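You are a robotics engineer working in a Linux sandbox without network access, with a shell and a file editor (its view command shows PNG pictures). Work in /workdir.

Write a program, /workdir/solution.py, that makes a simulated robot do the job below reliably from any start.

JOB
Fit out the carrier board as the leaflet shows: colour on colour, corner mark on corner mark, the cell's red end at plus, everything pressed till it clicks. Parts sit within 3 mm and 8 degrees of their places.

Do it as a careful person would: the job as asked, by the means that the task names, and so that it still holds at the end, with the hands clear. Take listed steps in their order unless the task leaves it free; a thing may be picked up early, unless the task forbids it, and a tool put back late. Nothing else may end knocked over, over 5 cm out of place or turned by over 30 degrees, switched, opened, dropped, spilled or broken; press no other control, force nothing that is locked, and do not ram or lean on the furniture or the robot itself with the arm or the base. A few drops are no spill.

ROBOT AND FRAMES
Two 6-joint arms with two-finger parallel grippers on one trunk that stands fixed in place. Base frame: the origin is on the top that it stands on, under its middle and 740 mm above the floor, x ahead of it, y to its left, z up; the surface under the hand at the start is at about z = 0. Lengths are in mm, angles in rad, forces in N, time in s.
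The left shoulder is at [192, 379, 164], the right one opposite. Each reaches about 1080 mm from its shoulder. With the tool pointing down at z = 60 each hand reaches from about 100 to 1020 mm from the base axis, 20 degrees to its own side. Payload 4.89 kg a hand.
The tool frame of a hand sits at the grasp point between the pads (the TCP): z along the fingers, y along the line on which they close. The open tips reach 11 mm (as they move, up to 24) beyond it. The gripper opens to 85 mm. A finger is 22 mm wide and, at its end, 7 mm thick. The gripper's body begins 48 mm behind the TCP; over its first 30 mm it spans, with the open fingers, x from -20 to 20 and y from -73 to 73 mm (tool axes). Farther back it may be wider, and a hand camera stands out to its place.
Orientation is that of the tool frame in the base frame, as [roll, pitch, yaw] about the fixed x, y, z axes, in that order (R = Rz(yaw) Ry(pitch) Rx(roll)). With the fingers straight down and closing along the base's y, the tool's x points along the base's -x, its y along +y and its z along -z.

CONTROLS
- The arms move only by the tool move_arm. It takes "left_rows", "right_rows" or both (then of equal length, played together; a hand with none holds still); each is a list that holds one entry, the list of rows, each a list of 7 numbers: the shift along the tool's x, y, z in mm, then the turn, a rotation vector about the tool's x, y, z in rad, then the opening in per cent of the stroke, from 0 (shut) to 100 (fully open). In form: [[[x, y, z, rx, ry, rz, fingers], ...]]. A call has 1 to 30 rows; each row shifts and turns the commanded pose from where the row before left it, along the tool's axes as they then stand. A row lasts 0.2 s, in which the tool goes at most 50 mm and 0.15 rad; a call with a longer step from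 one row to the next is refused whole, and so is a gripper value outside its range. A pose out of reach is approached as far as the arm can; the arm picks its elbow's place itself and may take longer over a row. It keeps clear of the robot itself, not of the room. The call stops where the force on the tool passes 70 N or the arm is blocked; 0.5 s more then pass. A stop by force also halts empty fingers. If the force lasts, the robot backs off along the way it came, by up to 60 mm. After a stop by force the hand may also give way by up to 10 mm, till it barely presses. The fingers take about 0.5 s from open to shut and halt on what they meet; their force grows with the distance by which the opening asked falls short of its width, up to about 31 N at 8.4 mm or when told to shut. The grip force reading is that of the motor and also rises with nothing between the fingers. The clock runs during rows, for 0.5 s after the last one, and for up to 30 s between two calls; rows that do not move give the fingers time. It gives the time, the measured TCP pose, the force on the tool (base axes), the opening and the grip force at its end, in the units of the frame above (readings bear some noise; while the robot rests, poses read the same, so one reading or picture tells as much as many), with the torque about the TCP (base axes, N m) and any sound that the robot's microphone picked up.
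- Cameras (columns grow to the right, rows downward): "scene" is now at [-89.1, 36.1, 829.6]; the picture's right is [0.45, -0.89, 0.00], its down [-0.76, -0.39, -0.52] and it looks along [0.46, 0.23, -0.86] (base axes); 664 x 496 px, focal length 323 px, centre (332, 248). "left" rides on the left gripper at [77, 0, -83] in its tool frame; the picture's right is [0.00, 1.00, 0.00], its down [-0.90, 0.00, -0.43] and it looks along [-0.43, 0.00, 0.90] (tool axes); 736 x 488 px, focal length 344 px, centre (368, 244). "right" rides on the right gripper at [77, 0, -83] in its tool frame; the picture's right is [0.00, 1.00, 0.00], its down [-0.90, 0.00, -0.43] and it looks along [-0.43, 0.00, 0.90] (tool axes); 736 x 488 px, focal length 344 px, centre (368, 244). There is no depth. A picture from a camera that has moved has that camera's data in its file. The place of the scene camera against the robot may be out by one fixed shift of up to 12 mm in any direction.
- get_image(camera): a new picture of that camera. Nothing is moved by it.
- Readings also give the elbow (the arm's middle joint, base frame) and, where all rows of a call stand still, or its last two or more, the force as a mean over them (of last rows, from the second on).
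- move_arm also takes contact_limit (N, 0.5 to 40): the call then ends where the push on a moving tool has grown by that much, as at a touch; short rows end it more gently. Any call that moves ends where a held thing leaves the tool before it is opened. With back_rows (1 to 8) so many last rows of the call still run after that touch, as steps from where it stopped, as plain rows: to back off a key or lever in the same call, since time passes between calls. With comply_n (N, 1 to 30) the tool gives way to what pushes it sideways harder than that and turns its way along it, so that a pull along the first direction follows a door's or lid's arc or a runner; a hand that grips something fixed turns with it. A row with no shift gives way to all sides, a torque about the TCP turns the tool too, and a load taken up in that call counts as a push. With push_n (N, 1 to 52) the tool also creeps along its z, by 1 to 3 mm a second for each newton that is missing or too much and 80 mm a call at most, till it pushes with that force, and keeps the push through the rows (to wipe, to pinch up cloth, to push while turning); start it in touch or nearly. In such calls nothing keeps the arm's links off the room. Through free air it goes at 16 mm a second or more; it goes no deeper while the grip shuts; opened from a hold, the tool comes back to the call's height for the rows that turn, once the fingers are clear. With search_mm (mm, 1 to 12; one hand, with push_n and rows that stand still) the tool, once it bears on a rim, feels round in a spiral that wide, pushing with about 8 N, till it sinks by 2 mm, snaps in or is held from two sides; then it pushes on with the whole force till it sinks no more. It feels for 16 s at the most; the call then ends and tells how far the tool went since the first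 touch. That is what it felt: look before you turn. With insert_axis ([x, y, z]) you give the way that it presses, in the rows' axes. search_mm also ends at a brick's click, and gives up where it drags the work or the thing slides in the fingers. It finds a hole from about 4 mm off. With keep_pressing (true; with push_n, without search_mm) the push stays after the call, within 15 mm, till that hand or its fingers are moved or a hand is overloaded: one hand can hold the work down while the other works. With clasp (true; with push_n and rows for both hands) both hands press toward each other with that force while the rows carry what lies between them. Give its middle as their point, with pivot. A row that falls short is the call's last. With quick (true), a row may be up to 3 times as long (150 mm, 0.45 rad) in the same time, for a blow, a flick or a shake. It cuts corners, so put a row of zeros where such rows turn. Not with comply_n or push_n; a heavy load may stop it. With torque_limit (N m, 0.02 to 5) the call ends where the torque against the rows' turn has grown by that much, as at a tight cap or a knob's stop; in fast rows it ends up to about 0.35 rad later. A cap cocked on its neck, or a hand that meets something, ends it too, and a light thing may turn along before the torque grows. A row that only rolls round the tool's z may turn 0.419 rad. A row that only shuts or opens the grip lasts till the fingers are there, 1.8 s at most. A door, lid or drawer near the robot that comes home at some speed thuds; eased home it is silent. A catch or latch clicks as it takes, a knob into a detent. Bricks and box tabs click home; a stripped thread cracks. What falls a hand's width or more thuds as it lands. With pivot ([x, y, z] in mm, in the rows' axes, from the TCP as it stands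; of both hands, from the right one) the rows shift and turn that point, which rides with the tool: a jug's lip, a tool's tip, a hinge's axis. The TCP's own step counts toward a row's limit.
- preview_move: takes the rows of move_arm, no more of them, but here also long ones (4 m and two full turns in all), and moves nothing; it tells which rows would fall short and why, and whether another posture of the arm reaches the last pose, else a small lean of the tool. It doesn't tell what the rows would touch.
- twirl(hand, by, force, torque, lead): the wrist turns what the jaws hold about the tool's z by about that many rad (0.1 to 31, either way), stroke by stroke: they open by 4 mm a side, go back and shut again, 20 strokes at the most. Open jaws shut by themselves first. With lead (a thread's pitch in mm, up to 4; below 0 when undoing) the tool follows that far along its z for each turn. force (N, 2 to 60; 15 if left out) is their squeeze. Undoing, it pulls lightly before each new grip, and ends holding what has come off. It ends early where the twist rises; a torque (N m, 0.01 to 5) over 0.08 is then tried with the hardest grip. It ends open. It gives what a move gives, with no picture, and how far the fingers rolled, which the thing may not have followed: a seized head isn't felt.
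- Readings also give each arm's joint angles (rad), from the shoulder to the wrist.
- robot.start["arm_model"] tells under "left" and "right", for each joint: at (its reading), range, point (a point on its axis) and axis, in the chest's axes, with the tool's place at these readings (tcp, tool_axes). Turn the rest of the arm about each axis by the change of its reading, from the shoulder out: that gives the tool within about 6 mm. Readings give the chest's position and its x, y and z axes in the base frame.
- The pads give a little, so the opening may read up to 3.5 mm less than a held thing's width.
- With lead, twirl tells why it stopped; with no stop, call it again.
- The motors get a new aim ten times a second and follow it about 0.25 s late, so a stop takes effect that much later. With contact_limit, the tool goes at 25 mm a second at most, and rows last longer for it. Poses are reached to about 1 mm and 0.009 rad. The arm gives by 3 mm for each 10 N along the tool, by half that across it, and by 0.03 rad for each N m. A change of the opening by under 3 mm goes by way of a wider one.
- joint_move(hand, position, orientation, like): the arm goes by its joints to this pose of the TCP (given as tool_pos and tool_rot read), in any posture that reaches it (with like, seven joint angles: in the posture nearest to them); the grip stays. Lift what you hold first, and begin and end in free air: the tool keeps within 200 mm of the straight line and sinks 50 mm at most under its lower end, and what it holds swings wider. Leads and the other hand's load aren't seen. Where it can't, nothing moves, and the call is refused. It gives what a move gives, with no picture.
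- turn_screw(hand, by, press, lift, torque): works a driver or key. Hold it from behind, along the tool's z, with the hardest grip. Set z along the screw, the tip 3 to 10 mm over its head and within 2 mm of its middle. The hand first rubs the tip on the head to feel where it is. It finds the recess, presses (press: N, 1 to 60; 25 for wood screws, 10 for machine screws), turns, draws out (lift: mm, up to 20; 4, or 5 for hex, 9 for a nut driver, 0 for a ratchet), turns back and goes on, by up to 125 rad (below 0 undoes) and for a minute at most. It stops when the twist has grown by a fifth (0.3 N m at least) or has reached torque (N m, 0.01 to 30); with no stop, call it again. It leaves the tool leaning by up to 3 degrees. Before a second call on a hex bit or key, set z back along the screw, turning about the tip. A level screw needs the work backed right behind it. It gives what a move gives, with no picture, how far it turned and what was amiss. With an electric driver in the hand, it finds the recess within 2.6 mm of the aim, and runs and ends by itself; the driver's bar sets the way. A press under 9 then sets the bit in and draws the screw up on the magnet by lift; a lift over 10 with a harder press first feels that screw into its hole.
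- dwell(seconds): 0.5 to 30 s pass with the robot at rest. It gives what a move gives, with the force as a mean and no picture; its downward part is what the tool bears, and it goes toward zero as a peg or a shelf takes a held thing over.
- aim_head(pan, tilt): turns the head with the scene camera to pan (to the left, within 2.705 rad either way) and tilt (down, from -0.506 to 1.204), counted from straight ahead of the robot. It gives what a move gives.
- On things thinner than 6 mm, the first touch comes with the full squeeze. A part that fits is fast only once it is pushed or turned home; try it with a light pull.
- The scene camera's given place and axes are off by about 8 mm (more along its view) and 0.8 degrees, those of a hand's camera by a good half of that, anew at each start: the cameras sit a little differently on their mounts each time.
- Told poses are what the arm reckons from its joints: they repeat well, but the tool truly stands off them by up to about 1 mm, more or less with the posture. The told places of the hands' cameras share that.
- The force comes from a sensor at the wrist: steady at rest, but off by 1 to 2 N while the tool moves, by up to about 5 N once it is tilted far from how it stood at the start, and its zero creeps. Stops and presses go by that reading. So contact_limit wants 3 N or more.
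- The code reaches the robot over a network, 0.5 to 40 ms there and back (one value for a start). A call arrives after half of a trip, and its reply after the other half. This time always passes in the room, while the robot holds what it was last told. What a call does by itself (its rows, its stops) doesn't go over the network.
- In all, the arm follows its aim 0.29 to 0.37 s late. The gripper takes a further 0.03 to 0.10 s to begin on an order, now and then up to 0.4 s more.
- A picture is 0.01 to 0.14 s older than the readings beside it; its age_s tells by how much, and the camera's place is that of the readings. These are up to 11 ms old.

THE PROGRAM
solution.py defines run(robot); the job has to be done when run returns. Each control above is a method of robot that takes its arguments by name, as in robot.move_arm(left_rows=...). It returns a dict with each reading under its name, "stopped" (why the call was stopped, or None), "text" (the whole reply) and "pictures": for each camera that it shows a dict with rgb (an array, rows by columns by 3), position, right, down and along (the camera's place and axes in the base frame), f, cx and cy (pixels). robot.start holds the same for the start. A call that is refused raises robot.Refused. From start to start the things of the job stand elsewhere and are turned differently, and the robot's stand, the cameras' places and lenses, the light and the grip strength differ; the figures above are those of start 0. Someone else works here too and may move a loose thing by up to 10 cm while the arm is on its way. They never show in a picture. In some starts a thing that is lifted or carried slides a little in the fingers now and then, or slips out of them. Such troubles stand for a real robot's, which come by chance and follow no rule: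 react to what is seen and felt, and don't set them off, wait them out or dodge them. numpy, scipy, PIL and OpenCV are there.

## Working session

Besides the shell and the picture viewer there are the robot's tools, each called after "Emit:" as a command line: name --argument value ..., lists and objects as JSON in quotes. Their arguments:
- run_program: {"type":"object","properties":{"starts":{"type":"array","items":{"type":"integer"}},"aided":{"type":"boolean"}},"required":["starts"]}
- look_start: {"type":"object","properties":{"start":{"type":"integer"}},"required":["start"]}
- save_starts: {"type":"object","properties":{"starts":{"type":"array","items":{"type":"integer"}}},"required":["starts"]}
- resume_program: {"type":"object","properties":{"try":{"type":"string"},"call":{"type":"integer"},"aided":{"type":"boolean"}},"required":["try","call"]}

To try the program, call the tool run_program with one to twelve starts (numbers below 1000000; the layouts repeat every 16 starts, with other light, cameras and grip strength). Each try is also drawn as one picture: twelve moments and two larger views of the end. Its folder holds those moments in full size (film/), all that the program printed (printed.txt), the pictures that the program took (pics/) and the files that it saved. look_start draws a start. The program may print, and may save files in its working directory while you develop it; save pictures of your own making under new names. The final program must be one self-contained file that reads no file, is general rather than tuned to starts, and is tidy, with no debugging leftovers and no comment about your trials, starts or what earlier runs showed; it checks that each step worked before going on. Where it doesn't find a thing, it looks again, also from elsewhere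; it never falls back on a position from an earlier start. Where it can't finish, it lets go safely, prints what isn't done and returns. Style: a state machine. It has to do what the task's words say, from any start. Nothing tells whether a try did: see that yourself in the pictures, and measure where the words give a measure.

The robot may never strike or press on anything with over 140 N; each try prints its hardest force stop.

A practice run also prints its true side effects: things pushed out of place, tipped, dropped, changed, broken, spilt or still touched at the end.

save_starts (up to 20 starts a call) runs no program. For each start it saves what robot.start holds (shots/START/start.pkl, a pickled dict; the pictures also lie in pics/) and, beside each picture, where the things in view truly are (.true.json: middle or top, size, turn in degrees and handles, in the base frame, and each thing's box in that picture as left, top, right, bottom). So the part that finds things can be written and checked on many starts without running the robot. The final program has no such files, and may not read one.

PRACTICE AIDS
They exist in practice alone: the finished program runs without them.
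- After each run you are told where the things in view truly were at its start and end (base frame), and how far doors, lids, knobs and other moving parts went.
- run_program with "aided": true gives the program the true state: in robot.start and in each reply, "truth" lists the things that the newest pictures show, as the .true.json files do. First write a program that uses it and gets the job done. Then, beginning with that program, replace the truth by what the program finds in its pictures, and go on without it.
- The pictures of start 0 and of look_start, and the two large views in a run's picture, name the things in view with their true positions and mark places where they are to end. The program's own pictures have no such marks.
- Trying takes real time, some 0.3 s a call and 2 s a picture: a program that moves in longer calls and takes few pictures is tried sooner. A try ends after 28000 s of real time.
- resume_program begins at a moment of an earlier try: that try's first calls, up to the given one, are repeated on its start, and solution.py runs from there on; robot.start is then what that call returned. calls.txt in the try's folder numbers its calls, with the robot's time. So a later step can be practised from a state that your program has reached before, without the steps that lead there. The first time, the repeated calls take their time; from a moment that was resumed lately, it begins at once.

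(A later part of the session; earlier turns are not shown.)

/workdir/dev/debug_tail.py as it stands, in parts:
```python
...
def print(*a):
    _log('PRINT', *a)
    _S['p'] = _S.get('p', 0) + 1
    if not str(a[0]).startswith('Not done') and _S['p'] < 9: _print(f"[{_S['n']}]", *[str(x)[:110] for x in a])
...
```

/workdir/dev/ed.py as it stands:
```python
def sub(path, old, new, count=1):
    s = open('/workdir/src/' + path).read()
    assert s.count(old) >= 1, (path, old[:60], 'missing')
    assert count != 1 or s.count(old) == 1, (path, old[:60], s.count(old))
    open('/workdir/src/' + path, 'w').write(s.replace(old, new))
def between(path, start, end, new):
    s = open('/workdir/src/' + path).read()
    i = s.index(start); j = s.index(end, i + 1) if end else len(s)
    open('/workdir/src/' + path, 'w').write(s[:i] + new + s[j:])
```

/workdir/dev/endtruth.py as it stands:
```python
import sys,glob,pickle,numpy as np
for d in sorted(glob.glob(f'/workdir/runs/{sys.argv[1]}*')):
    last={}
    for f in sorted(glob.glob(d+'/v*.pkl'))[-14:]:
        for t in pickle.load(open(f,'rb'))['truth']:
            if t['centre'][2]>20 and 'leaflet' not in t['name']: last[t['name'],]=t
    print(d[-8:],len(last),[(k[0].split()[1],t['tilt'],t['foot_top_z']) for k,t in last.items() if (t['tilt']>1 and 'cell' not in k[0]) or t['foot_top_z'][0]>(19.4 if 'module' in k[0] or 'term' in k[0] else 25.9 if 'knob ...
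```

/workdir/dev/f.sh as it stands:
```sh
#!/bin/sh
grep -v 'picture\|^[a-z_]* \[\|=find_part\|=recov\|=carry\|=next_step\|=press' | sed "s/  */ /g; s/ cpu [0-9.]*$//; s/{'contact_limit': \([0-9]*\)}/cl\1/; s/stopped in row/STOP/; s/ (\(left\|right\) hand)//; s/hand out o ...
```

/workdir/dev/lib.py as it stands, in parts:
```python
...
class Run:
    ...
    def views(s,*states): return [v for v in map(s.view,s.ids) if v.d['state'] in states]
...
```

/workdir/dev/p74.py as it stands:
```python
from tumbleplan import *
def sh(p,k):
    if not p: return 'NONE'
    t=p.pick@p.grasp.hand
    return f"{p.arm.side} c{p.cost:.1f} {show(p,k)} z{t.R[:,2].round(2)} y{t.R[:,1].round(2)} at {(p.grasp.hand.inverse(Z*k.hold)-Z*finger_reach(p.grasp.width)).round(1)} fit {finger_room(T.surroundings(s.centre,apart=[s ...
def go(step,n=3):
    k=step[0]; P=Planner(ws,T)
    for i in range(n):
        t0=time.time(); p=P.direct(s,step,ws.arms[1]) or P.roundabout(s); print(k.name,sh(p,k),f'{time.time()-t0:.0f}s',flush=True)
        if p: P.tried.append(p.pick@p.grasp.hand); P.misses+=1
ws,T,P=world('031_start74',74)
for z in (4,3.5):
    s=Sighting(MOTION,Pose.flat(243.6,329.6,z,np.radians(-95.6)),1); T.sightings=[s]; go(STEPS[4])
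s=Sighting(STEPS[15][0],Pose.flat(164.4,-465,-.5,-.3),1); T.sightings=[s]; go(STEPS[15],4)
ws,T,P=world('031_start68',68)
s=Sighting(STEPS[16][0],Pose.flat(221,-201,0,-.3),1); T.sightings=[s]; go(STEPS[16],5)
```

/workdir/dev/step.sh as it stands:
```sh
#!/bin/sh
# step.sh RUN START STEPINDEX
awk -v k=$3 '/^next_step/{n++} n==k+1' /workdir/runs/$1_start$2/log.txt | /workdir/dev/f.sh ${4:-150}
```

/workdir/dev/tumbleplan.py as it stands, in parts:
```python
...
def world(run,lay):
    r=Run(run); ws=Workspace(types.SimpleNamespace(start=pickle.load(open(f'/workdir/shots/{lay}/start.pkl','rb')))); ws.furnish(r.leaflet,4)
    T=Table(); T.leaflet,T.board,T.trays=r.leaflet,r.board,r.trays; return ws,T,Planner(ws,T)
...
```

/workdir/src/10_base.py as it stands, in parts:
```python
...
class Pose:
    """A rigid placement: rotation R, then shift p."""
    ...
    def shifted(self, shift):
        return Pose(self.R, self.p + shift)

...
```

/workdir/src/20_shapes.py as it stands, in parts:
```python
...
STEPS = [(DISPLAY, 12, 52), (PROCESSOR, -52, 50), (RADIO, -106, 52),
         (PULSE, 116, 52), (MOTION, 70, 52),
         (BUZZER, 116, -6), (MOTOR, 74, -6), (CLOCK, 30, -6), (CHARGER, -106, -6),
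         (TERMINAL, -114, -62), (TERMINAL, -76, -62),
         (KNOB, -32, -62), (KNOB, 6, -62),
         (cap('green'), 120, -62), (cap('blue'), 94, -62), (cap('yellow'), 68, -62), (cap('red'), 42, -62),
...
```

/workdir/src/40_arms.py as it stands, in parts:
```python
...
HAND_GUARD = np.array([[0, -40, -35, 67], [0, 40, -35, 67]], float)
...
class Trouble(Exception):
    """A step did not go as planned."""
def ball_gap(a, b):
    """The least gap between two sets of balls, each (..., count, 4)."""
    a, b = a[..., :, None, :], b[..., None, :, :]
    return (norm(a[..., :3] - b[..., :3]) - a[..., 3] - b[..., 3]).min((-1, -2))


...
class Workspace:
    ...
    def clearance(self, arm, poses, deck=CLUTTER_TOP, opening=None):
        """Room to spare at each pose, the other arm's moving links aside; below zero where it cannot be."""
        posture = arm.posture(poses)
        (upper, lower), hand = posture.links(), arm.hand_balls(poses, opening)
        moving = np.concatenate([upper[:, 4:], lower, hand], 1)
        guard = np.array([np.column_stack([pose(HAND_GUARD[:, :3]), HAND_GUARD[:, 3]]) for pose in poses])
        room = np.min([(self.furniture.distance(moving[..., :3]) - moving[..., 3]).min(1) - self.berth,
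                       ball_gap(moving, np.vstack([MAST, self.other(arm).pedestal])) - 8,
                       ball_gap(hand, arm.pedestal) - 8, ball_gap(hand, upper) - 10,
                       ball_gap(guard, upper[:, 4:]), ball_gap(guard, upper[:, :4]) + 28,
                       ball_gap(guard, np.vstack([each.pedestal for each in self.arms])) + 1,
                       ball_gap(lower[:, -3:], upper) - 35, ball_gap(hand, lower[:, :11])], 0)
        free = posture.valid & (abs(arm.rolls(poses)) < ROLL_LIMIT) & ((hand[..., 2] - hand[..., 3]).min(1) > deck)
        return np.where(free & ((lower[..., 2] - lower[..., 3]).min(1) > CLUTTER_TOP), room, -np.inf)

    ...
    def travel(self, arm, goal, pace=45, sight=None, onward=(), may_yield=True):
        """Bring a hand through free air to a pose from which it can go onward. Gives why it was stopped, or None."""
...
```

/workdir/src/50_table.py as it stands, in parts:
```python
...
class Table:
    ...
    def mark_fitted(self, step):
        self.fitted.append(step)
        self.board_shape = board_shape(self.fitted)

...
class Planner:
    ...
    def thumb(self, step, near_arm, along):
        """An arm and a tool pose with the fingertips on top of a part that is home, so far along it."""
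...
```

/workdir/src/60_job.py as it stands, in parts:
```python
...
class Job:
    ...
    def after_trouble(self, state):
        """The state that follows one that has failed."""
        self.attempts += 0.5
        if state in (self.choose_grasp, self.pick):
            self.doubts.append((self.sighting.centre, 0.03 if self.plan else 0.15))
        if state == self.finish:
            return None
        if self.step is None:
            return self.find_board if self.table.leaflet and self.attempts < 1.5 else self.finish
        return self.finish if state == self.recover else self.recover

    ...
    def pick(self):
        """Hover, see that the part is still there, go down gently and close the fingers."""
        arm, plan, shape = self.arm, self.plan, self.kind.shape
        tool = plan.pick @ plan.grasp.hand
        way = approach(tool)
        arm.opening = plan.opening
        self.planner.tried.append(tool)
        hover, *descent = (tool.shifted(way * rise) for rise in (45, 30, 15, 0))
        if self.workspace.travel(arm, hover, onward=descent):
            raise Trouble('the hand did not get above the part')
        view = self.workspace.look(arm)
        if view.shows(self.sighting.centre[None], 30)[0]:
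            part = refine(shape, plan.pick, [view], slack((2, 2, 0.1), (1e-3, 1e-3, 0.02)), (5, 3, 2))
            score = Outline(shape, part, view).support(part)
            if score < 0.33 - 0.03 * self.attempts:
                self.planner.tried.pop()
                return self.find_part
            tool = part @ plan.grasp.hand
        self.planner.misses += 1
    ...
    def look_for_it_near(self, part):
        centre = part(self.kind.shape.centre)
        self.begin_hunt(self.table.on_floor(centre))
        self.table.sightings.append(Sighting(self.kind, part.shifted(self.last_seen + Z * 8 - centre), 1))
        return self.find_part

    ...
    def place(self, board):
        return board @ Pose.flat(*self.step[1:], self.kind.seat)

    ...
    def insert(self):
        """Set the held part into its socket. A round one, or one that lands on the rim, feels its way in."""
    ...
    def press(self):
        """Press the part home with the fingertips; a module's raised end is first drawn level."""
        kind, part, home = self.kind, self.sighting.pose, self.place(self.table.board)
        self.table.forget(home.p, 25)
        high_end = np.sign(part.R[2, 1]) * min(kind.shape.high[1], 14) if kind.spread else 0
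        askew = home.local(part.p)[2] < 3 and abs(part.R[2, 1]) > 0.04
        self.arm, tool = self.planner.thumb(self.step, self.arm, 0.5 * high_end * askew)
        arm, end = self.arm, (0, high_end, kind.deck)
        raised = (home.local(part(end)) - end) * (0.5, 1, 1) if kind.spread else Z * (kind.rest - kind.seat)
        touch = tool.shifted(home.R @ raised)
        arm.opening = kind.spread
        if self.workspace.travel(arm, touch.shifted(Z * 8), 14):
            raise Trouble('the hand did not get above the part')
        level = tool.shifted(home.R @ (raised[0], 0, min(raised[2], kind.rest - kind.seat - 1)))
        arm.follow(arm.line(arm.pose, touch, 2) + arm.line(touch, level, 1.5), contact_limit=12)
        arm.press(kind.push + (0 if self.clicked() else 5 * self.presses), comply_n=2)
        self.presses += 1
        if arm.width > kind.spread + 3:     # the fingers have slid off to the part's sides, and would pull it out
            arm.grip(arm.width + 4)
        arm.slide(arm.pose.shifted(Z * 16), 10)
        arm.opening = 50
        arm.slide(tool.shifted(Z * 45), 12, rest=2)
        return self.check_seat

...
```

Emit:
run_program --starts '[141,142,143,144,145,146,147,149,150,151,152,153]' --aided true

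```text
start 141: the program ran to its end; ended at 1016 s after 621 calls; force stops 0; side effects: none; picture: runs/034_start141/film.png
truly, at the start (base frame, mm): green carrier board middle [312.0, 77.0, 18.0], turned -176.0 degrees; teal radio module middle [485.0, 280.0, 11.0], turned -65.0 degrees; black processor module middle [652.0, 316.0, 7.0], turned -4.0 degrees; blue display module middle [157.0, 248.0, 7.0], turned -129.0 degrees; purple motion sensor module middle [355.0, 258.0, 10.0], turned 142.0 degrees; red pulse sensor module middle [372.0, 412.0, 10.0], turned -120.0 degrees; white charging module middle [508.0, 161.0, 7.0], turned -155.0 degrees; orange vibration module middle [415.0, 311.0, 11.0], turned 85.0 degrees; grey buzzer module middle [529.0, 217.0, 10.0], turned -126.0 degrees; green terminal block middle [213.0, -261.0, 10.0], turned -6.0 degrees; green terminal block middle [406.0, -378.0, 14.0], turned -154.0 degrees; knurled silver knob middle [276.0, -90.0, 8.0], turned 124.0 degrees; knurled silver knob middle [423.0, -194.0, 12.0], turned -12.0 degrees; yellow button cap middle [507.0, -14.0, 5.0], turned -59.0 degrees; blue button cap middle [478.0, -176.0, 9.0], turned -83.0 degrees; green button cap middle [498.0, -100.0, 5.0], turned 96.0 degrees
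truly, at the end (base frame, mm): green carrier board middle [312.0, 77.0, 18.0], turned -176.0 degrees; teal radio module middle [421.0, 32.0, 25.0], turned -176.0 degrees; black processor module middle [367.0, 31.0, 25.0], turned -176.0 degrees; blue display module middle [304.0, 24.0, 25.0], turned -176.0 degrees; purple motion sensor module middle [246.0, 20.0, 24.0], turned -176.0 degrees; red pulse sensor module middle [200.0, 17.0, 25.0], turned -176.0 degrees; white charging module middle [417.0, 90.0, 25.0], turned -176.0 degrees; yellow clock module middle [282.0, 80.0, 25.0], turned -176.0 degrees; orange vibration module middle [238.0, 77.0, 25.0], turned -176.0 degrees; grey buzzer module middle [196.0, 74.0, 28.0], turned -176.0 degrees; green terminal block middle [421.0, 147.0, 29.0], turned 4.0 degrees; green terminal block middle [383.0, 144.0, 29.0], turned -176.0 degrees; knurled silver knob middle [339.0, 141.0, 33.0], turned 144.0 degrees; knurled silver knob middle [302.0, 138.0, 33.0], turned 27.0 degrees; yellow button cap middle [240.0, 134.0, 28.0], turned -37.0 degrees; blue lithium cell middle [349.0, 86.0, 29.0], turned -176.0 degrees
[215] pick: the fingers did not get down beside the part
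[229] pick: the fingers did not get down beside the part
fitted 18 calls 621 sim 1016.2 real 1484 cpu 150

start 142: the program ran to its end; ended at 1252 s after 683 calls; force stops 0; side effects: none; picture: runs/034_start142/film.png
truly, at the start (base frame, mm): green carrier board middle [287.0, 20.0, 18.0], turned -89.0 degrees; teal radio module middle [367.0, 429.0, 11.0], turned 174.0 degrees; black processor module middle [149.0, 140.0, 7.0], turned 5.0 degrees; blue display module middle [287.0, 391.0, 11.0], turned 52.0 degrees; purple motion sensor module middle [262.0, 241.0, 10.0], turned -118.0 degrees; red pulse sensor module middle [463.0, 264.0, 6.0], turned -51.0 degrees; yellow clock module middle [471.0, 400.0, 7.0], turned -69.0 degrees; orange vibration module middle [90.0, 204.0, 7.0], turned 98.0 degrees; grey buzzer module middle [82.0, 130.0, 10.0], turned 166.0 degrees; green terminal block middle [117.0, -144.0, 10.0], turned 161.0 degrees; knurled silver knob middle [128.0, -49.0, 8.0], turned 132.0 degrees; knurled silver knob middle [390.0, -283.0, 12.0], turned 85.0 degrees; blue lithium cell middle [347.0, -335.0, 11.0], turned 75.0 degrees; test board leaflet middle [542.0, -42.0, 133.0], turned -88.0 degrees; module tray middle [270.0, 330.0, 6.0], turned -90.0 degrees
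truly, at the end (base frame, mm): green carrier board middle [287.0, 20.0, 18.0], turned -89.0 degrees; teal radio module middle [337.0, 127.0, 25.0], turned -89.0 degrees; black processor module middle [336.0, 73.0, 25.0], turned -89.0 degrees; blue display module middle [339.0, 9.0, 25.0], turned -90.0 degrees; purple motion sensor module middle [340.0, -49.0, 24.0], turned -89.0 degrees; red pulse sensor module middle [342.0, -95.0, 25.0], turned -88.0 degrees; white charging module middle [279.0, 126.0, 25.0], turned -89.0 degrees; yellow clock module middle [282.0, -10.0, 25.0], turned -88.0 degrees; orange vibration module middle [282.0, -54.0, 25.0], turned -89.0 degrees; grey buzzer module middle [284.0, -96.0, 28.0], turned -89.0 degrees; green terminal block middle [224.0, 95.0, 29.0], turned -89.0 degrees; green terminal block middle [223.0, 133.0, 29.0], turned 91.0 degrees; knurled silver knob middle [224.0, 51.0, 33.0], turned 148.0 degrees; knurled silver knob middle [225.0, 13.0, 33.0], turned 143.0 degrees; red button cap middle [226.0, -23.0, 28.0], turned -123.0 degrees; yellow button cap middle [226.0, -49.0, 28.0], turned 48.0 degrees
[382] pick: the right arm finds no clear way
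fitted 18 calls 683 sim 1251.6 real 1739 cpu 214

start 143: the program ran to its end; ended at 1045 s after 664 calls; force stops 0; side effects: none; picture: runs/034_start143/film.png
truly, at the start (base frame, mm): green carrier board middle [380.0, -20.0, 18.0], turned -90.0 degrees; teal radio module middle [283.0, 266.0, 11.0], turned -134.0 degrees; black processor module middle [426.0, 358.0, 11.0], turned -78.0 degrees; blue display module middle [163.0, 204.0, 7.0], turned 10.0 degrees; purple motion sensor module middle [254.0, 134.0, 6.0], turned 32.0 degrees; red pulse sensor module middle [516.0, 96.0, 6.0], turned 151.0 degrees; white charging module middle [319.0, 417.0, 8.0], turned -127.0 degrees; orange vibration module middle [538.0, 315.0, 7.0], turned 95.0 degrees; grey buzzer module middle [404.0, 202.0, 14.0], turned 55.0 degrees; green terminal block middle [399.0, -391.0, 14.0], turned -13.0 degrees; green terminal block middle [198.0, -109.0, 10.0], turned 9.0 degrees; knurled silver knob middle [516.0, -166.0, 8.0], turned -172.0 degrees; knurled silver knob middle [344.0, -212.0, 12.0], turned 0.0 degrees; red button cap middle [433.0, -497.0, 5.0], turned -61.0 degrees; yellow button cap middle [258.0, -482.0, 5.0], turned -43.0 degrees; blue button cap middle [504.0, -73.0, 5.0], turned 46.0 degrees
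truly, at the end (base frame, mm): green carrier board middle [380.0, -20.0, 18.0], turned -90.0 degrees; teal radio module middle [432.0, 86.0, 25.0], turned -90.0 degrees; black processor module middle [430.0, 32.0, 25.0], turned -90.0 degrees; blue display module middle [432.0, -32.0, 25.0], turned -90.0 degrees; purple motion sensor module middle [432.0, -90.0, 24.0], turned -90.0 degrees; red pulse sensor module middle [432.0, -136.0, 25.0], turned -90.0 degrees; white charging module middle [374.0, 86.0, 25.0], turned -90.0 degrees; yellow clock module middle [374.0, -50.0, 25.0], turned -90.0 degrees; orange vibration module middle [374.0, -94.0, 25.0], turned -90.0 degrees; grey buzzer module middle [374.0, -136.0, 28.0], turned -90.0 degrees; green terminal block middle [318.0, 56.0, 29.0], turned 90.0 degrees; green terminal block middle [318.0, 94.0, 29.0], turned 90.0 degrees; knurled silver knob middle [318.0, 12.0, 33.0], turned -145.0 degrees; knurled silver knob middle [318.0, -26.0, 33.0], turned 27.0 degrees; blue lithium cell middle [374.0, 18.0, 29.0], turned -90.0 degrees; knob tray middle [370.0, -320.0, 6.0], turned -90.0 degrees
fitted 18 calls 664 sim 1044.8 real 1556 cpu 163

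start 144: the program ran to its end; ended at 1007 s after 621 calls; force stops 0; side effects: none; picture: runs/034_start144/film.png
truly, at the start (base frame, mm): green carrier board middle [502.0, 318.0, 18.0], turned -135.0 degrees; teal radio module middle [423.0, 443.0, 7.0], turned -24.0 degrees; black processor module middle [780.0, 579.0, 11.0], turned 92.0 degrees; purple motion sensor module middle [476.0, 678.0, 6.0], turned -157.0 degrees; red pulse sensor module middle [935.0, 406.0, 6.0], turned -153.0 degrees; white charging module middle [644.0, 591.0, 11.0], turned 45.0 degrees; yellow clock module middle [891.0, 351.0, 7.0], turned 5.0 degrees; green terminal block middle [187.0, -59.0, 10.0], turned -123.0 degrees; green terminal block middle [314.0, 41.0, 14.0], turned -71.0 degrees; knurled silver knob middle [23.0, 180.0, 8.0], turned 44.0 degrees; knurled silver knob middle [273.0, -29.0, 12.0], turned 26.0 degrees; red button cap middle [570.0, 199.0, 5.0], turned -73.0 degrees; yellow button cap middle [294.0, 400.0, 5.0], turned -179.0 degrees; blue button cap middle [499.0, 143.0, 5.0], turned -173.0 degrees; green button cap middle [330.0, 444.0, 5.0], turned 6.0 degrees; blue lithium cell middle [249.0, 23.0, 11.0], turned 53.0 degrees
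truly, at the end (base frame, mm): green carrier board middle [502.0, 318.0, 18.0], turned -135.0 degrees; teal radio module middle [614.0, 356.0, 25.0], turned -135.0 degrees; black processor module middle [574.0, 320.0, 25.0], turned -135.0 degrees; blue display module middle [531.0, 273.0, 25.0], turned -135.0 degrees; purple motion sensor module middle [489.0, 232.0, 24.0], turned -135.0 degrees; red pulse sensor module middle [457.0, 200.0, 25.0], turned -135.0 degrees; white charging module middle [573.0, 397.0, 25.0], turned -135.0 degrees; yellow clock module middle [477.0, 301.0, 25.0], turned -135.0 degrees; orange vibration module middle [446.0, 270.0, 25.0], turned -135.0 degrees; grey buzzer module middle [416.0, 241.0, 28.0], turned -135.0 degrees; green terminal block middle [539.0, 443.0, 29.0], turned 45.0 degrees; green terminal block middle [512.0, 416.0, 29.0], turned 45.0 degrees; knurled silver knob middle [454.0, 358.0, 33.0], turned -5.0 degrees; knurled silver knob middle [481.0, 385.0, 33.0], turned 95.0 degrees; red button cap middle [429.0, 333.0, 28.0], turned -8.0 degrees; yellow button cap middle [410.0, 314.0, 28.0], turned 165.0 degrees
fitted 18 calls 621 sim 1007.5 real 1512 cpu 155

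start 145: the program ran to its end; ended at 959 s after 582 calls; force stops 0; side effects: none; picture: runs/034_start145/film.png
truly, at the start (base frame, mm): green carrier board middle [382.0, -59.0, 18.0], turned -89.0 degrees; teal radio module middle [575.0, 209.0, 7.0], turned -133.0 degrees; black processor module middle [221.0, 81.0, 7.0], turned -75.0 degrees; blue display module middle [372.0, 422.0, 7.0], turned -111.0 degrees; purple motion sensor module middle [303.0, 300.0, 10.0], turned -124.0 degrees; red pulse sensor module middle [516.0, -64.0, 6.0], turned 74.0 degrees; white charging module middle [202.0, 10.0, 7.0], turned -62.0 degrees; yellow clock module middle [155.0, 210.0, 7.0], turned 116.0 degrees; orange vibration module middle [205.0, 287.0, 7.0], turned 75.0 degrees; grey buzzer module middle [333.0, 145.0, 14.0], turned 36.0 degrees; green terminal block middle [348.0, -312.0, 14.0], turned 15.0 degrees; green terminal block middle [263.0, -441.0, 14.0], turned 132.0 degrees; knurled silver knob middle [322.0, -468.0, 12.0], turned 122.0 degrees; knurled silver knob middle [429.0, -363.0, 12.0], turned 142.0 degrees; yellow button cap middle [483.0, -341.0, 9.0], turned 23.0 degrees; blue button cap middle [514.0, -205.0, 5.0], turned 163.0 degrees
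truly, at the end (base frame, mm): green carrier board middle [382.0, -59.0, 18.0], turned -89.0 degrees; teal radio module middle [432.0, 48.0, 25.0], turned -89.0 degrees; black processor module middle [431.0, -6.0, 25.0], turned -89.0 degrees; blue display module middle [435.0, -70.0, 25.0], turned -89.0 degrees; purple motion sensor module middle [435.0, -128.0, 24.0], turned -88.0 degrees; red pulse sensor module middle [436.0, -174.0, 25.0], turned -88.0 degrees; white charging module middle [375.0, 47.0, 25.0], turned -89.0 degrees; yellow clock module middle [377.0, -89.0, 25.0], turned -89.0 degrees; orange vibration module middle [378.0, -133.0, 25.0], turned -89.0 degrees; grey buzzer module middle [378.0, -175.0, 28.0], turned -89.0 degrees; green terminal block middle [318.0, 54.0, 29.0], turned 91.0 degrees; green terminal block middle [319.0, 16.0, 29.0], turned -89.0 degrees; knurled silver knob middle [319.0, -28.0, 33.0], turned -157.0 degrees; knurled silver knob middle [320.0, -66.0, 33.0], turned -169.0 degrees; red button cap middle [321.0, -102.0, 28.0], turned -15.0 degrees; yellow button cap middle [321.0, -128.0, 28.0], turned 56.0 degrees
fitted 18 calls 582 sim 958.8 real 1501 cpu 148

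start 146: the program ran to its end; ended at 1028 s after 623 calls; force stops 0; side effects: none; picture: runs/034_start146/film.png
truly, at the start (base frame, mm): green carrier board middle [380.0, -66.0, 18.0], turned -98.0 degrees; teal radio module middle [296.0, 293.0, 11.0], turned -177.0 degrees; black processor module middle [278.0, 425.0, 7.0], turned 33.0 degrees; blue display module middle [162.0, 142.0, 7.0], turned 30.0 degrees; purple motion sensor module middle [196.0, -84.0, 6.0], turned -60.0 degrees; red pulse sensor module middle [586.0, 305.0, 6.0], turned -64.0 degrees; white charging module middle [233.0, 7.0, 7.0], turned 75.0 degrees; yellow clock module middle [266.0, 164.0, 11.0], turned 86.0 degrees; orange vibration module middle [85.0, 274.0, 7.0], turned 107.0 degrees; grey buzzer module middle [399.0, 183.0, 14.0], turned -58.0 degrees; green terminal block middle [327.0, -266.0, 14.0], turned 47.0 degrees; knurled silver knob middle [395.0, -268.0, 12.0], turned 144.0 degrees; knurled silver knob middle [340.0, -478.0, 12.0], turned -180.0 degrees; red button cap middle [438.0, -368.0, 9.0], turned -155.0 degrees; blue lithium cell middle [486.0, -279.0, 11.0], turned 68.0 degrees; test board leaflet middle [655.0, -122.0, 133.0], turned -91.0 degrees
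truly, at the end (base frame, mm): green carrier board middle [380.0, -66.0, 18.0], turned -98.0 degrees; teal radio module middle [446.0, 32.0, 25.0], turned -98.0 degrees; black processor module middle [436.0, -22.0, 25.0], turned -98.0 degrees; blue display module middle [430.0, -85.0, 25.0], turned -98.0 degrees; purple motion sensor module middle [422.0, -143.0, 24.0], turned -97.0 degrees; red pulse sensor module middle [416.0, -188.0, 25.0], turned -98.0 degrees; white charging module middle [389.0, 39.0, 25.0], turned -98.0 degrees; yellow clock module middle [370.0, -95.0, 25.0], turned -98.0 degrees; orange vibration module middle [364.0, -139.0, 25.0], turned -97.0 degrees; grey buzzer module middle [359.0, -180.0, 29.0], turned -97.0 degrees; knurled silver knob middle [318.0, -64.0, 33.0], turned 179.0 degrees; knurled silver knob middle [323.0, -26.0, 33.0], turned -101.0 degrees; blue lithium cell middle [379.0, -28.0, 29.0], turned -98.0 degrees; knob tray middle [370.0, -370.0, 6.0], turned -90.0 degrees
fitted 18 calls 623 sim 1028.4 real 1492 cpu 146

start 147: the program ran to its end; ended at 2893 s after 1336 calls; force stops 0; side effects: none; picture: runs/034_start147/film.png
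truly, at the start (base frame, mm): green carrier board middle [316.0, 529.0, 18.0], turned -144.0 degrees; teal radio module middle [230.0, 798.0, 10.0], turned -11.0 degrees; black processor module middle [274.0, 739.0, 11.0], turned 102.0 degrees; blue display module middle [390.0, 815.0, 11.0], turned 150.0 degrees; purple motion sensor module middle [99.0, 816.0, 6.0], turned 151.0 degrees; red pulse sensor module middle [461.0, 872.0, 10.0], turned 84.0 degrees; white charging module middle [333.0, 1036.0, 7.0], turned -37.0 degrees; yellow clock module middle [484.0, 944.0, 10.0], turned 89.0 degrees; orange vibration module middle [408.0, 1008.0, 7.0], turned -79.0 degrees; grey buzzer module middle [325.0, 883.0, 14.0], turned 30.0 degrees; green terminal block middle [497.0, 228.0, 14.0], turned -115.0 degrees; green terminal block middle [520.0, 281.0, 10.0], turned 97.0 degrees; knurled silver knob middle [123.0, 172.0, 8.0], turned -141.0 degrees; knurled silver knob middle [346.0, 145.0, 12.0], turned 165.0 degrees; red button cap middle [534.0, 403.0, 5.0], turned 17.0 degrees; blue button cap middle [490.0, 162.0, 9.0], turned -73.0 degrees
truly, at the end (base frame, mm): green carrier board middle [316.0, 529.0, 18.0], turned -144.0 degrees; teal radio module middle [432.0, 550.0, 25.0], turned -144.0 degrees; black processor module middle [387.0, 520.0, 25.0], turned -143.0 degrees; blue display module middle [337.0, 480.0, 25.0], turned -144.0 degrees; purple motion sensor module middle [290.0, 446.0, 24.0], turned -144.0 degrees; white charging module middle [398.0, 596.0, 25.0], turned -144.0 degrees; yellow clock module middle [288.0, 516.0, 25.0], turned -145.0 degrees; orange vibration module middle [253.0, 490.0, 25.0], turned -144.0 degrees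; grey buzzer module middle [221.0, 462.0, 35.0], turned -144.0 degrees; green terminal block middle [340.0, 624.0, 29.0], turned 36.0 degrees; green terminal block middle [371.0, 646.0, 29.0], turned -143.0 degrees; knurled silver knob middle [305.0, 598.0, 33.0], turned -31.0 degrees; knurled silver knob middle [274.0, 575.0, 33.0], turned -104.0 degrees; red button cap middle [245.0, 554.0, 28.0], turned -179.0 degrees; yellow button cap middle [225.0, 538.0, 28.0], turned 71.0 degrees; blue button cap middle [204.0, 523.0, 28.0], turned 137.0 degrees
[229] press: no hand can press on the buzzer
[379] press: no hand can press on the buzzer
[442] press: no hand can press on the buzzer
[822] The whole table has been searched for the buzzer.
[930] inspect: neither camera finds a place to look from
[938] inspect: neither camera finds a place to look from
[939] The buzzer is given up.
[939] inspect: neither camera finds a place to look from
fitted 17 calls 1336 sim 2893.2 real 3312 cpu 1052

start 149: the program ran to its end; ended at 1086 s after 625 calls; force stops 0; side effects: none; picture: runs/034_start149/film.png
truly, at the start (base frame, mm): green carrier board middle [369.0, -57.0, 18.0], turned -93.0 degrees; teal radio module middle [574.0, 154.0, 7.0], turned 60.0 degrees; black processor module middle [268.0, 268.0, 11.0], turned -15.0 degrees; blue display module middle [299.0, 417.0, 7.0], turned -37.0 degrees; purple motion sensor module middle [457.0, 269.0, 10.0], turned -97.0 degrees; red pulse sensor module middle [463.0, 387.0, 6.0], turned -146.0 degrees; white charging module middle [201.0, 0.0, 7.0], turned -27.0 degrees; yellow clock module middle [559.0, 369.0, 7.0], turned 89.0 degrees; orange vibration module middle [224.0, 364.0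, 8.0], turned 67.0 degrees; grey buzzer module middle [391.0, 290.0, 14.0], turned -49.0 degrees; green terminal block middle [461.0, -317.0, 14.0], turned -101.0 degrees; green terminal block middle [374.0, -382.0, 14.0], turned 61.0 degrees; knurled silver knob middle [499.0, -97.0, 8.0], turned -171.0 degrees; blue lithium cell middle [477.0, -455.0, 11.0], turned -170.0 degrees; test board leaflet middle [637.0, -115.0, 133.0], turned -87.0 degrees; module tray middle [370.0, 230.0, 6.0], turned -90.0 degrees
truly, at the end (base frame, mm): green carrier board middle [369.0, -57.0, 18.0], turned -93.0 degrees; teal radio module middle [427.0, 46.0, 25.0], turned -93.0 degrees; black processor module middle [422.0, -8.0, 25.0], turned -93.0 degrees; blue display module middle [421.0, -72.0, 25.0], turned -93.0 degrees; purple motion sensor module middle [417.0, -130.0, 24.0], turned -93.0 degrees; red pulse sensor module middle [415.0, -176.0, 25.0], turned -93.0 degrees; white charging module middle [369.0, 49.0, 25.0], turned -92.0 degrees; yellow clock module middle [362.0, -87.0, 25.0], turned -92.0 degrees; orange vibration module middle [359.0, -131.0, 25.0], turned -92.0 degrees; grey buzzer module middle [357.0, -172.0, 28.0], turned -93.0 degrees; green terminal block middle [312.0, 22.0, 29.0], turned -93.0 degrees; green terminal block middle [314.0, 60.0, 29.0], turned 87.0 degrees; knurled silver knob middle [309.0, -22.0, 33.0], turned 168.0 degrees; knurled silver knob middle [307.0, -60.0, 33.0], turned 157.0 degrees; blue button cap middle [302.0, -147.0, 28.0], turned 107.0 degrees; green button cap middle [301.0, -173.0, 28.0], turned 136.0 degrees
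[66] The display slipped out of the fingers.
[322] The clock slipped out of the fingers.
fitted 18 calls 625 sim 1085.9 real 1574 cpu 172

start 150: the program ran to its end; ended at 975 s after 600 calls; force stops 0; side effects: none; picture: runs/034_start150/film.png
truly, at the start (base frame, mm): green carrier board middle [352.0, 21.0, 18.0], turned 95.0 degrees; teal radio module middle [212.0, 211.0, 7.0], turned -160.0 degrees; black processor module middle [411.0, 250.0, 11.0], turned -102.0 degrees; blue display module middle [217.0, 473.0, 7.0], turned -40.0 degrees; purple motion sensor module middle [331.0, 250.0, 10.0], turned 55.0 degrees; red pulse sensor module middle [523.0, 353.0, 8.0], turned 100.0 degrees; white charging module middle [291.0, 489.0, 7.0], turned -118.0 degrees; yellow clock module middle [419.0, 427.0, 11.0], turned 37.0 degrees; orange vibration module middle [213.0, 281.0, 7.0], turned -165.0 degrees; grey buzzer module middle [506.0, 119.0, 10.0], turned 2.0 degrees; green terminal block middle [322.0, -325.0, 14.0], turned 82.0 degrees; green terminal block middle [385.0, -206.0, 14.0], turned 142.0 degrees; knurled silver knob middle [529.0, -255.0, 8.0], turned -173.0 degrees; knurled silver knob middle [357.0, -364.0, 12.0], turned 93.0 degrees; red button cap middle [517.0, -97.0, 5.0], turned 147.0 degrees; yellow button cap middle [243.0, -320.0, 9.0], turned 115.0 degrees
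truly, at the end (base frame, mm): green carrier board middle [352.0, 21.0, 18.0], turned 95.0 degrees; teal radio module middle [309.0, -89.0, 25.0], turned 95.0 degrees; black processor module middle [307.0, -35.0, 25.0], turned 95.0 degrees; blue display module middle [299.0, 29.0, 25.0], turned 95.0 degrees; purple motion sensor module middle [295.0, 86.0, 24.0], turned 95.0 degrees; red pulse sensor module middle [291.0, 132.0, 25.0], turned 95.0 degrees; white charging module middle [367.0, -84.0, 25.0], turned 95.0 degrees; yellow clock module middle [355.0, 51.0, 25.0], turned 95.0 degrees; orange vibration module middle [352.0, 95.0, 25.0], turned 95.0 degrees; grey buzzer module middle [349.0, 137.0, 28.0], turned 95.0 degrees; green terminal block middle [423.0, -88.0, 29.0], turned 95.0 degrees; green terminal block middle [420.0, -50.0, 29.0], turned 95.0 degrees; knurled silver knob middle [413.0, 32.0, 33.0], turned -137.0 degrees; knurled silver knob middle [416.0, -6.0, 33.0], turned 147.0 degrees; yellow button cap middle [408.0, 94.0, 28.0], turned -155.0 degrees; blue button cap middle [406.0, 120.0, 28.0], turned 165.0 degrees
fitted 18 calls 600 sim 975.5 real 1484 cpu 141

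start 151: the program ran to its end; ended at 1080 s after 639 calls; force stops 0; side effects: none; picture: runs/034_start151/film.png
truly, at the start (base frame, mm): green carrier board middle [300.0, 87.0, 18.0], turned 178.0 degrees; teal radio module middle [347.0, 469.0, 8.0], turned 48.0 degrees; blue display module middle [327.0, 322.0, 11.0], turned -14.0 degrees; purple motion sensor module middle [448.0, 331.0, 10.0], turned -38.0 degrees; white charging module middle [306.0, 392.0, 11.0], turned -112.0 degrees; yellow clock module middle [568.0, 350.0, 7.0], turned -4.0 degrees; orange vibration module middle [413.0, 215.0, 11.0], turned 90.0 degrees; grey buzzer module middle [519.0, 200.0, 10.0], turned -47.0 degrees; green terminal block middle [244.0, -176.0, 14.0], turned 148.0 degrees; green terminal block middle [489.0, -106.0, 10.0], turned -34.0 degrees; knurled silver knob middle [178.0, -70.0, 8.0], turned -12.0 degrees; knurled silver knob middle [444.0, -348.0, 12.0], turned 33.0 degrees; red button cap middle [142.0, -113.0, 5.0], turned -105.0 degrees; blue lithium cell middle [448.0, -221.0, 11.0], turned 11.0 degrees; test board leaflet middle [653.0, 34.0, 133.0], turned -88.0 degrees; module tray middle [370.0, 330.0, 6.0], turned -90.0 degrees
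truly, at the end (base frame, mm): green carrier board middle [300.0, 87.0, 18.0], turned 178.0 degrees; teal radio module middle [404.0, 31.0, 25.0], turned 179.0 degrees; black processor module middle [350.0, 35.0, 25.0], turned 178.0 degrees; blue display module middle [286.0, 35.0, 25.0], turned 178.0 degrees; purple motion sensor module middle [228.0, 37.0, 24.0], turned 178.0 degrees; red pulse sensor module middle [182.0, 40.0, 25.0], turned 178.0 degrees; white charging module middle [406.0, 89.0, 25.0], turned 177.0 degrees; yellow clock module middle [270.0, 94.0, 25.0], turned 178.0 degrees; orange vibration module middle [226.0, 96.0, 25.0], turned 179.0 degrees; grey buzzer module middle [184.0, 97.0, 28.0], turned 178.0 degrees; green terminal block middle [416.0, 144.0, 29.0], turned 178.0 degrees; green terminal block middle [378.0, 146.0, 29.0], turned -2.0 degrees; knurled silver knob middle [335.0, 148.0, 33.0], turned -10.0 degrees; knurled silver knob middle [297.0, 149.0, 33.0], turned 101.0 degrees; red button cap middle [261.0, 151.0, 28.0], turned -91.0 degrees; green button cap middle [183.0, 154.0, 28.0], turned 157.0 degrees
fitted 18 calls 639 sim 1079.8 real 1620 cpu 152

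start 152: the program ran to its end; ended at 985 s after 592 calls; force stops 0; side effects: none; picture: runs/034_start152/film.png
truly, at the start (base frame, mm): green carrier board middle [381.0, -57.0, 18.0], turned -93.0 degrees; teal radio module middle [324.0, 286.0, 11.0], turned 66.0 degrees; black processor module middle [462.0, 233.0, 11.0], turned 48.0 degrees; blue display module middle [657.0, 283.0, 7.0], turned 9.0 degrees; purple motion sensor module middle [167.0, 35.0, 6.0], turned 29.0 degrees; red pulse sensor module middle [311.0, 423.0, 6.0], turned 79.0 degrees; white charging module middle [220.0, 109.0, 9.0], turned -59.0 degrees; yellow clock module middle [233.0, 311.0, 10.0], turned 163.0 degrees; orange vibration module middle [568.0, 269.0, 7.0], turned 25.0 degrees; grey buzzer module middle [485.0, 331.0, 14.0], turned -58.0 degrees; green terminal block middle [526.0, -229.0, 10.0], turned 93.0 degrees; green terminal block middle [437.0, -238.0, 10.0], turned 152.0 degrees; knurled silver knob middle [294.0, -274.0, 12.0], turned 113.0 degrees; blue lithium cell middle [468.0, -295.0, 11.0], turned 118.0 degrees; test board leaflet middle [657.0, -5.0, 133.0], turned -91.0 degrees; module tray middle [370.0, 230.0, 6.0], turned -90.0 degrees
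truly, at the end (base frame, mm): green carrier board middle [381.0, -57.0, 18.0], turned -93.0 degrees; teal radio module middle [438.0, 47.0, 25.0], turned -93.0 degrees; black processor module middle [434.0, -7.0, 25.0], turned -92.0 degrees; blue display module middle [432.0, -71.0, 25.0], turned -93.0 degrees; purple motion sensor module middle [429.0, -129.0, 24.0], turned -93.0 degrees; red pulse sensor module middle [428.0, -175.0, 25.0], turned -93.0 degrees; white charging module middle [380.0, 49.0, 25.0], turned -93.0 degrees; yellow clock module middle [374.0, -86.0, 25.0], turned -91.0 degrees; orange vibration module middle [371.0, -130.0, 25.0], turned -92.0 degrees; grey buzzer module middle [370.0, -172.0, 28.0], turned -93.0 degrees; green terminal block middle [324.0, 60.0, 29.0], turned 87.0 degrees; green terminal block middle [323.0, 22.0, 29.0], turned -93.0 degrees; knurled silver knob middle [319.0, -60.0, 33.0], turned 140.0 degrees; knurled silver knob middle [321.0, -22.0, 33.0], turned -21.0 degrees; blue lithium cell middle [377.0, -19.0, 29.0], turned -93.0 degrees; knob tray middle [370.0, -370.0, 6.0], turned -90.0 degrees
fitted 18 calls 592 sim 985.5 real 1504 cpu 168

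start 153: the program ran to its end; ended at 935 s after 584 calls; force stops 0; side effects: none; picture: runs/034_start153/film.png
truly, at the start (base frame, mm): green carrier board middle [371.0, 132.0, 18.0], turned -89.0 degrees; teal radio module middle [428.0, 395.0, 11.0], turned 29.0 degrees; black processor module middle [346.0, 433.0, 11.0], turned -147.0 degrees; blue display module middle [198.0, 257.0, 7.0], turned 175.0 degrees; purple motion sensor module middle [321.0, 325.0, 10.0], turned 92.0 degrees; red pulse sensor module middle [452.0, 468.0, 10.0], turned -72.0 degrees; yellow clock module middle [177.0, 608.0, 7.0], turned -2.0 degrees; orange vibration module middle [524.0, 342.0, 9.0], turned -130.0 degrees; green terminal block middle [516.0, 187.0, 10.0], turned -7.0 degrees; green terminal block middle [410.0, -232.0, 14.0], turned 138.0 degrees; knurled silver knob middle [253.0, -108.0, 12.0], turned 143.0 degrees; knurled silver knob middle [201.0, 22.0, 8.0], turned 113.0 degrees; red button cap middle [580.0, -138.0, 5.0], turned -33.0 degrees; blue lithium cell middle [474.0, -208.0, 11.0], turned 92.0 degrees; test board leaflet middle [658.0, 116.0, 133.0], turned -89.0 degrees; knob tray middle [374.0, -158.0, 6.0], turned -88.0 degrees
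truly, at the end (base frame, mm): green carrier board middle [371.0, 132.0, 18.0], turned -89.0 degrees; teal radio module middle [422.0, 238.0, 25.0], turned -89.0 degrees; black processor module middle [420.0, 184.0, 25.0], turned -89.0 degrees; blue display module middle [423.0, 120.0, 25.0], turned -90.0 degrees; purple motion sensor module middle [424.0, 62.0, 24.0], turned -89.0 degrees; red pulse sensor module middle [425.0, 16.0, 25.0], turned -89.0 degrees; white charging module middle [364.0, 238.0, 25.0], turned -89.0 degrees; yellow clock module middle [366.0, 102.0, 25.0], turned -89.0 degrees; orange vibration module middle [366.0, 58.0, 25.0], turned -90.0 degrees; grey buzzer module middle [366.0, 16.0, 28.0], turned -89.0 degrees; green terminal block middle [308.0, 207.0, 29.0], turned -89.0 degrees; green terminal block middle [307.0, 245.0, 29.0], turned -89.0 degrees; knurled silver knob middle [309.0, 125.0, 33.0], turned 163.0 degrees; knurled silver knob middle [308.0, 163.0, 33.0], turned 145.0 degrees; red button cap middle [309.0, 89.0, 28.0], turned -5.0 degrees; yellow button cap middle [310.0, 63.0, 28.0], turned -57.0 degrees
fitted 18 calls 584 sim 934.8 real 1465 cpu 135
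```

```bash
cd /workdir; python dev/endtruth.py 034; dev/step.sh 034 147 5 190 | head -34; for r in 031_start67 029_start67; do dev/step.sh ${r%_*} 67 5 190 | grep "=choose\|push_n': 2[0-9]\|=check"; done; grep -c PREVIEW runs/034*/log.txt | tr '\n' ' '
```

```text
start141 14 []
start142 15 []
start143 15 []
start144 16 [('lithium', 11, [27.0, 44.0])]
start145 15 []
start146 16 [('buzzer', 2, [19.0, 38.0])]
start147 15 [('buzzer', 14, [23.0, 47.0])]
start149 15 []
start150 15 []
start151 16 [('lithium', 4, [28.0, 44.0])]
start152 16 []
start153 15 []
 208 l n11 [330.3 821. 89.4] F [ 0.2 -0.2 0.1] w50.0/50.0 g0 
 211 l n5 [372.8 920.9 88.2] F [ 0.4 -0.3 -0.1] w50.0/50.0 g0 
 =inspect buzzer:0.71<[324.8 882. 3.5] y30.6 t0.0> ERR [-0.2 -1. -0.5] yaw 0.6 tt 0
 =choose_grasp left direct cost 4.9 w22 open 30 lean -22 [-0. 0. -1.8] <[116. -6. 0.4] y-0.0 t0.0>
 214 l n13 [317.2 877.6 79.2] F [0.1 0.3 0.1] w30.0/30.0 g0 
 216 l n3 [317.5 877.9 56.2] F [0.5 0.2 0.1] w30.0/30.0 g0 
 217 l n9 [317.9 876.9 33.8] F [0.4 0.2 0.2] w30.0/30.0 g0 cl5
 218 l n3 [317.9 877. 33.8] F [0.2 0.2 0.2] w22.0/17.0 g23 
 =pick score=0.66 short=0.07 within=4.69 <[324.9 881.6 3.4] y30.9 t0.0> ERR [-0.1 -1.4 -0.6] yaw 0.9 tt 0
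 219 l n6 [317.8 877. 78.6] F [ 0.6 0.8 -0.7] w22.0/17.0 g23 
 221 l n30 [271.5 672.6 117.5] F [ 0.2 0.2 -0.4] w22.0/17.0 g22 
 222 l n30 [224.3 469. 77.2] F [ 0.2 0. -0.3] w22.0/17.0 g23 
 =align slid=0 <[216.9 463.5 47.2] y-143.7 t0.2> ERR [-0.2 -0.5 -0.9] yaw 0.3 tt 1 moved [-0.9 0. 0. ] [-0. 0. -0.] home <[218.8 464. 18.6] y-143.7 t0.0>
 225 l n3 [226.2 469.3 60.5] F [-0.1 -0.2 0.2] w22.0/17.0 g22 
 226 l n5 [226.7 469.6 54.5] F [-0.7 0.1 3.3] w22.0/17.0 g23 cl4
 227 l n3 [226.6 470.1 53.6] F [-0.6 0.8 0.3] w28.1/28.0 g0 
 228 l n6 [226.6 469.3 98. ] F [-0.4 0. -0.6] w28.1/28.0 g0 
 =insert short=0.94
 =check_seat score=0.70 <[219. 463.5 24.7] y-143.7 t11.9> ERR [-0.9 -1.1 -0.1] yaw 0.3 tt 13
PRINT press: no hand can press on the buzzer
 230 l n1 [226.6 469.3 97.9] F [-0.4 -0.1 -0.4] w28.1/28.0 g0 
 232 l n11 [379.1 808.9 199.8] F [-0.2 -0.1 0.2] w28.1/28.0 g0 
 235 l n13 [372.4 941.3 199.6] F [ 0.3 0. -0.5] w28.1/28.0 g0 
 238 l n6 [298.5 995.9 87.5] F [ 0.5 -0.2 0.2] w28.1/28.0 g0 
 241 l n5 [ 340.2 1096.3 87.1] F [ 0. 0. -0.5] w28.1/28.0 g0 
 =inspect buzzer:0.25<[ 342.8 1043.4 16.5] y-124.5 t160.0> ERR [118.5 580.7 -26.4] yaw 19.5 tt 13
 244 l n3 [ 326.2 1088.1 89. ] F [ 0.1 0. -0.6] w28.1/28.0 g0 
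 247 l n5 [285.1 987.4 89.5] F [ 0.1 0.2 -0.6] w28.1/28.0 g0 
 =inspect buzzer:0.26<[ 339. 1028. 14.9] y136.2 t150.1> ERR [113.4 564.2 -27.5] yaw -79.8 tt 13
 250 l n9 [411.9 747.5 106.5] F [ 0. 0.2 -0.1] w28.1/28.0 g0 
 253 l n5 [333.8 669.8 107. ] F [ 0.4 0. -0.3] w28.1/28.0 g0 
 =inspect buzzer:0.21<[377.8 670.8 11.3] y-103.0 t111.9> ERR [163.9 213.1 -28.1] yaw 41.0 tt 13
 256 l n11 [408. 705.1 279.3] F [-0.1 -0.3 -0.2] w28.1/28.0 g0 
 259 l n19 [285.2 160. 280.8] F [0.5 0.7 0.2] w28.1/28.0 g0 
 =choose_grasp left direct cost 4.5 w22 open 30 lean -12 [-4. 0. -3.2] <[116. -6. 0.4] y-0.0 t0.0>
 =check_seat score=0.69 <[219.4 464.9 23.9] y-143.7 t32.2> ERR [ 0.3 -0.1 1.5] yaw 0.3 tt 37
 243 r n6 [218.3 466.5 57.6] F [-1.7 -1.6 27.7] w16.7/14.6 g4 {'push_n': 28.0}
 =check_seat score=0.89 <[219.9 464.6 19.2] y-143.8 t18.2> ERR [ 0.1 -0.1 -0.4] yaw 0.2 tt 22
 =check_seat score=1.05 <[219. 465.2 17.8] y-144.2 t0.7> ERR [ 0. 0.1 -0.3] yaw -0.2 tt 2
 =choose_grasp left direct cost 4.5 w22 open 30 lean -12 [-4. 0. -3.2] <[116. -6. 0.4] y-0.0 t0.0>
 =check_seat score=0.72 <[218.7 464.6 20. ] y-143.2 t4.6> ERR [-0.7 -1. -1.8] yaw -0.2 tt 6
 260 r n6 [219. 464.7 54.1] F [ 0.3 -0.3 26.7] w15.6/14.6 g4 {'push_n': 28.0} heard: snap
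 =check_seat score=1.09 <[219. 464.7 18. ] y-143.2 t1.9> ERR [ 0. 0. -1.5] yaw -0.2 tt 1
runs/034_start141/log.txt:0 runs/034_start142/log.txt:0 runs/034_start143/log.txt:0 runs/034_start144/log.txt:0 runs/034_start145/log.txt:0 runs/034_start146/log.txt:0 runs/034_start147/log.txt:0 runs/034_start149/log.txt:0 runs/034_start150/log.txt:1 runs/034_start151/log.txt:0 runs/034_start152/log.txt:0 runs/034_start153/log.txt:0 
```

```bash
cd /workdir; for s in 144 151; do dev/step.sh 034 $s 17 150 | grep "push_n\|=check"; done; cat > /tmp/e.py <<'EOF'
import sys; sys.path.insert(0,'dev')
from ed import sub, between
S,A,T,J='20_shapes.py','40_arms.py','50_table.py','60_job.py'
sub(A,"ball_gap(guard, np.vstack([each.pedestal for each in self.arms])) + 1,","ball_gap(guard, np.vstack([each.pedestal for each in self.arms])) / 2 + 8,")
sub(J,"""        if self.workspace.travel(arm, touch.shifted(Z * 8), 14):
            raise Trouble('the hand did not get above the part')
""","""        self.planner.tried.append(tool)
        if self.workspace.travel(arm, touch.shifted(Z * 8), 14, onward=[touch]):
            raise Trouble('the hand did not get above the part')
        self.planner.tried.pop()
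""")
sub(J,"""        if state == self.finish:
            return None
""","""        if state in (self.check_seat, self.press):
            self.look_for_it_near(self.place(self.table.board))
        if state == self.finish:
            return None
""")
EOF
python /tmp/e.py; cat > dev/p3.py <<'EOF'
from tumbleplan import *
ws,T,P=world('034_start147',67)
print(ws.arms[0].shoulder)
for s in STEPS[:5]: T.mark_fitted(s)
def gp(arm,t):
    guard=np.array([np.column_stack([t(HAND_GUARD[:, :3]), HAND_GUARD[:, 3]])]); return ball_gap(guard,np.vstack([e.pedestal for e in ws.arms])).round(1)
for i in range(5):
    arm,t=P.thumb(STEPS[5],ws.arms[0],0); print(arm.side,t.R[:,2].round(2),t.R[:,0].round(2),gp(arm,t),ws.clearance(arm,[t],-9,17).round(1)); P.tried.append(t)
r=Run('031_start67')
for v in r.views('check_seat','align'):
    if v.d['step']==5: t=Pose(*v.d['tool']); print(v.d['side'],t.R[:,2].round(2),t.R[:,0].round(2),gp(None,t),gp(None,t.shifted(-45*Z)))
EOF
cd dev; python p3.py; python p74.py | grep yellow
```

```text
 =check_seat score=0.83 <[524.3 351. 28.2] y-135.1 t4.6> ERR [0.5 0.5 0.8] yaw -0.1 tt 11
 613 l n6 [525.7 350.2 60.1] F [-3.9 2. 26.2] w0.0/0.0 g24 {'push_n': 25.0} heard: snap
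 614 l n6 [525. 350.2 60.3] F [-0.2 1.1 3.9] w0.0/0.0 g27 {'push_n': 2.0, 'comply_n': 1.5}
 =check_seat score=0.92 <[524.8 350.5 22. ] y-135.3 t0.9> truth?
 =check_seat score=0.86 <[338.2 91.3 28.8] y178.1 t0.6> ERR [ 0.1 -0.7 0.7] yaw 0.1 tt 4
 631 r n6 [338.4 92.1 60.1] F [-2.4 -2.5 24.7] w0.0/0.0 g26 {'push_n': 25.0} heard: snap
 632 r n6 [337.3 90.6 60.2] F [-0.1 -0.2 0.6] w0.0/0.0 g29 {'push_n': 2.0, 'comply_n': 1.5}
 =check_seat score=0.97 <[338.2 91.2 22.6] y178.4 t1.3> truth?
[ 60. 420. 164.]
right [-0.22  0.3  -0.93] [-0.55  0.75  0.37] [-12.7] [1.6]
right [-0.22  0.3  -0.93] [ 0.55 -0.75 -0.37] [-12.7] [1.6]
right [-0.22  0.3  -0.93] [-0.55  0.75  0.37] [-12.7] [1.6]
right [-0.22  0.3  -0.93] [ 0.55 -0.75 -0.37] [-12.7] [1.6]
right [-0.22  0.3  -0.93] [-0.55  0.75  0.37] [-12.7] [1.6]
left [-0.17 -0.12 -0.98] [ 0.79  0.58 -0.2 ] [23.1] [23.4]
left [-0.15 -0.11 -0.98] [ 0.79  0.58 -0.19] [23.1] [23.]
right [-0.23  0.3  -0.93] [-0.55  0.75  0.38] [-12.] [-12.1]
right [-0.13  0.16 -0.98] [-0.58  0.79  0.21] [-15.2] [-15.7]
yellow cap right c9.5 0(w14 a45 b4.4) z[-0.68  0.21 -0.71] y[-0.3  -0.96  0.  ] at [ 8.  0. -2.] fit 2.9 spare [9. 9.] 2s
yellow cap right c17.1 0(w14 a45 b4.4) z[-0.6   0.38 -0.71] y[-0.53 -0.85  0.  ] at [ 8.  0. -2.] fit 2.9 spare [8. 8.] 2s
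yellow cap right c24.2 0(w14 a45 b4.4) z[-0.68  0.21 -0.71] y[0.3  0.96 0.  ] at [-8.  0. -2.] fit 2.9 spare [6. 9.] 2s
yellow cap right c30.5 0(w14 a45 b4.4) z[-0.68  0.21 -0.71] y[-0.3  -0.96  0.  ] at [ 8.  0. -2.] fit 2.9 spare [9. 9.] 2s
```

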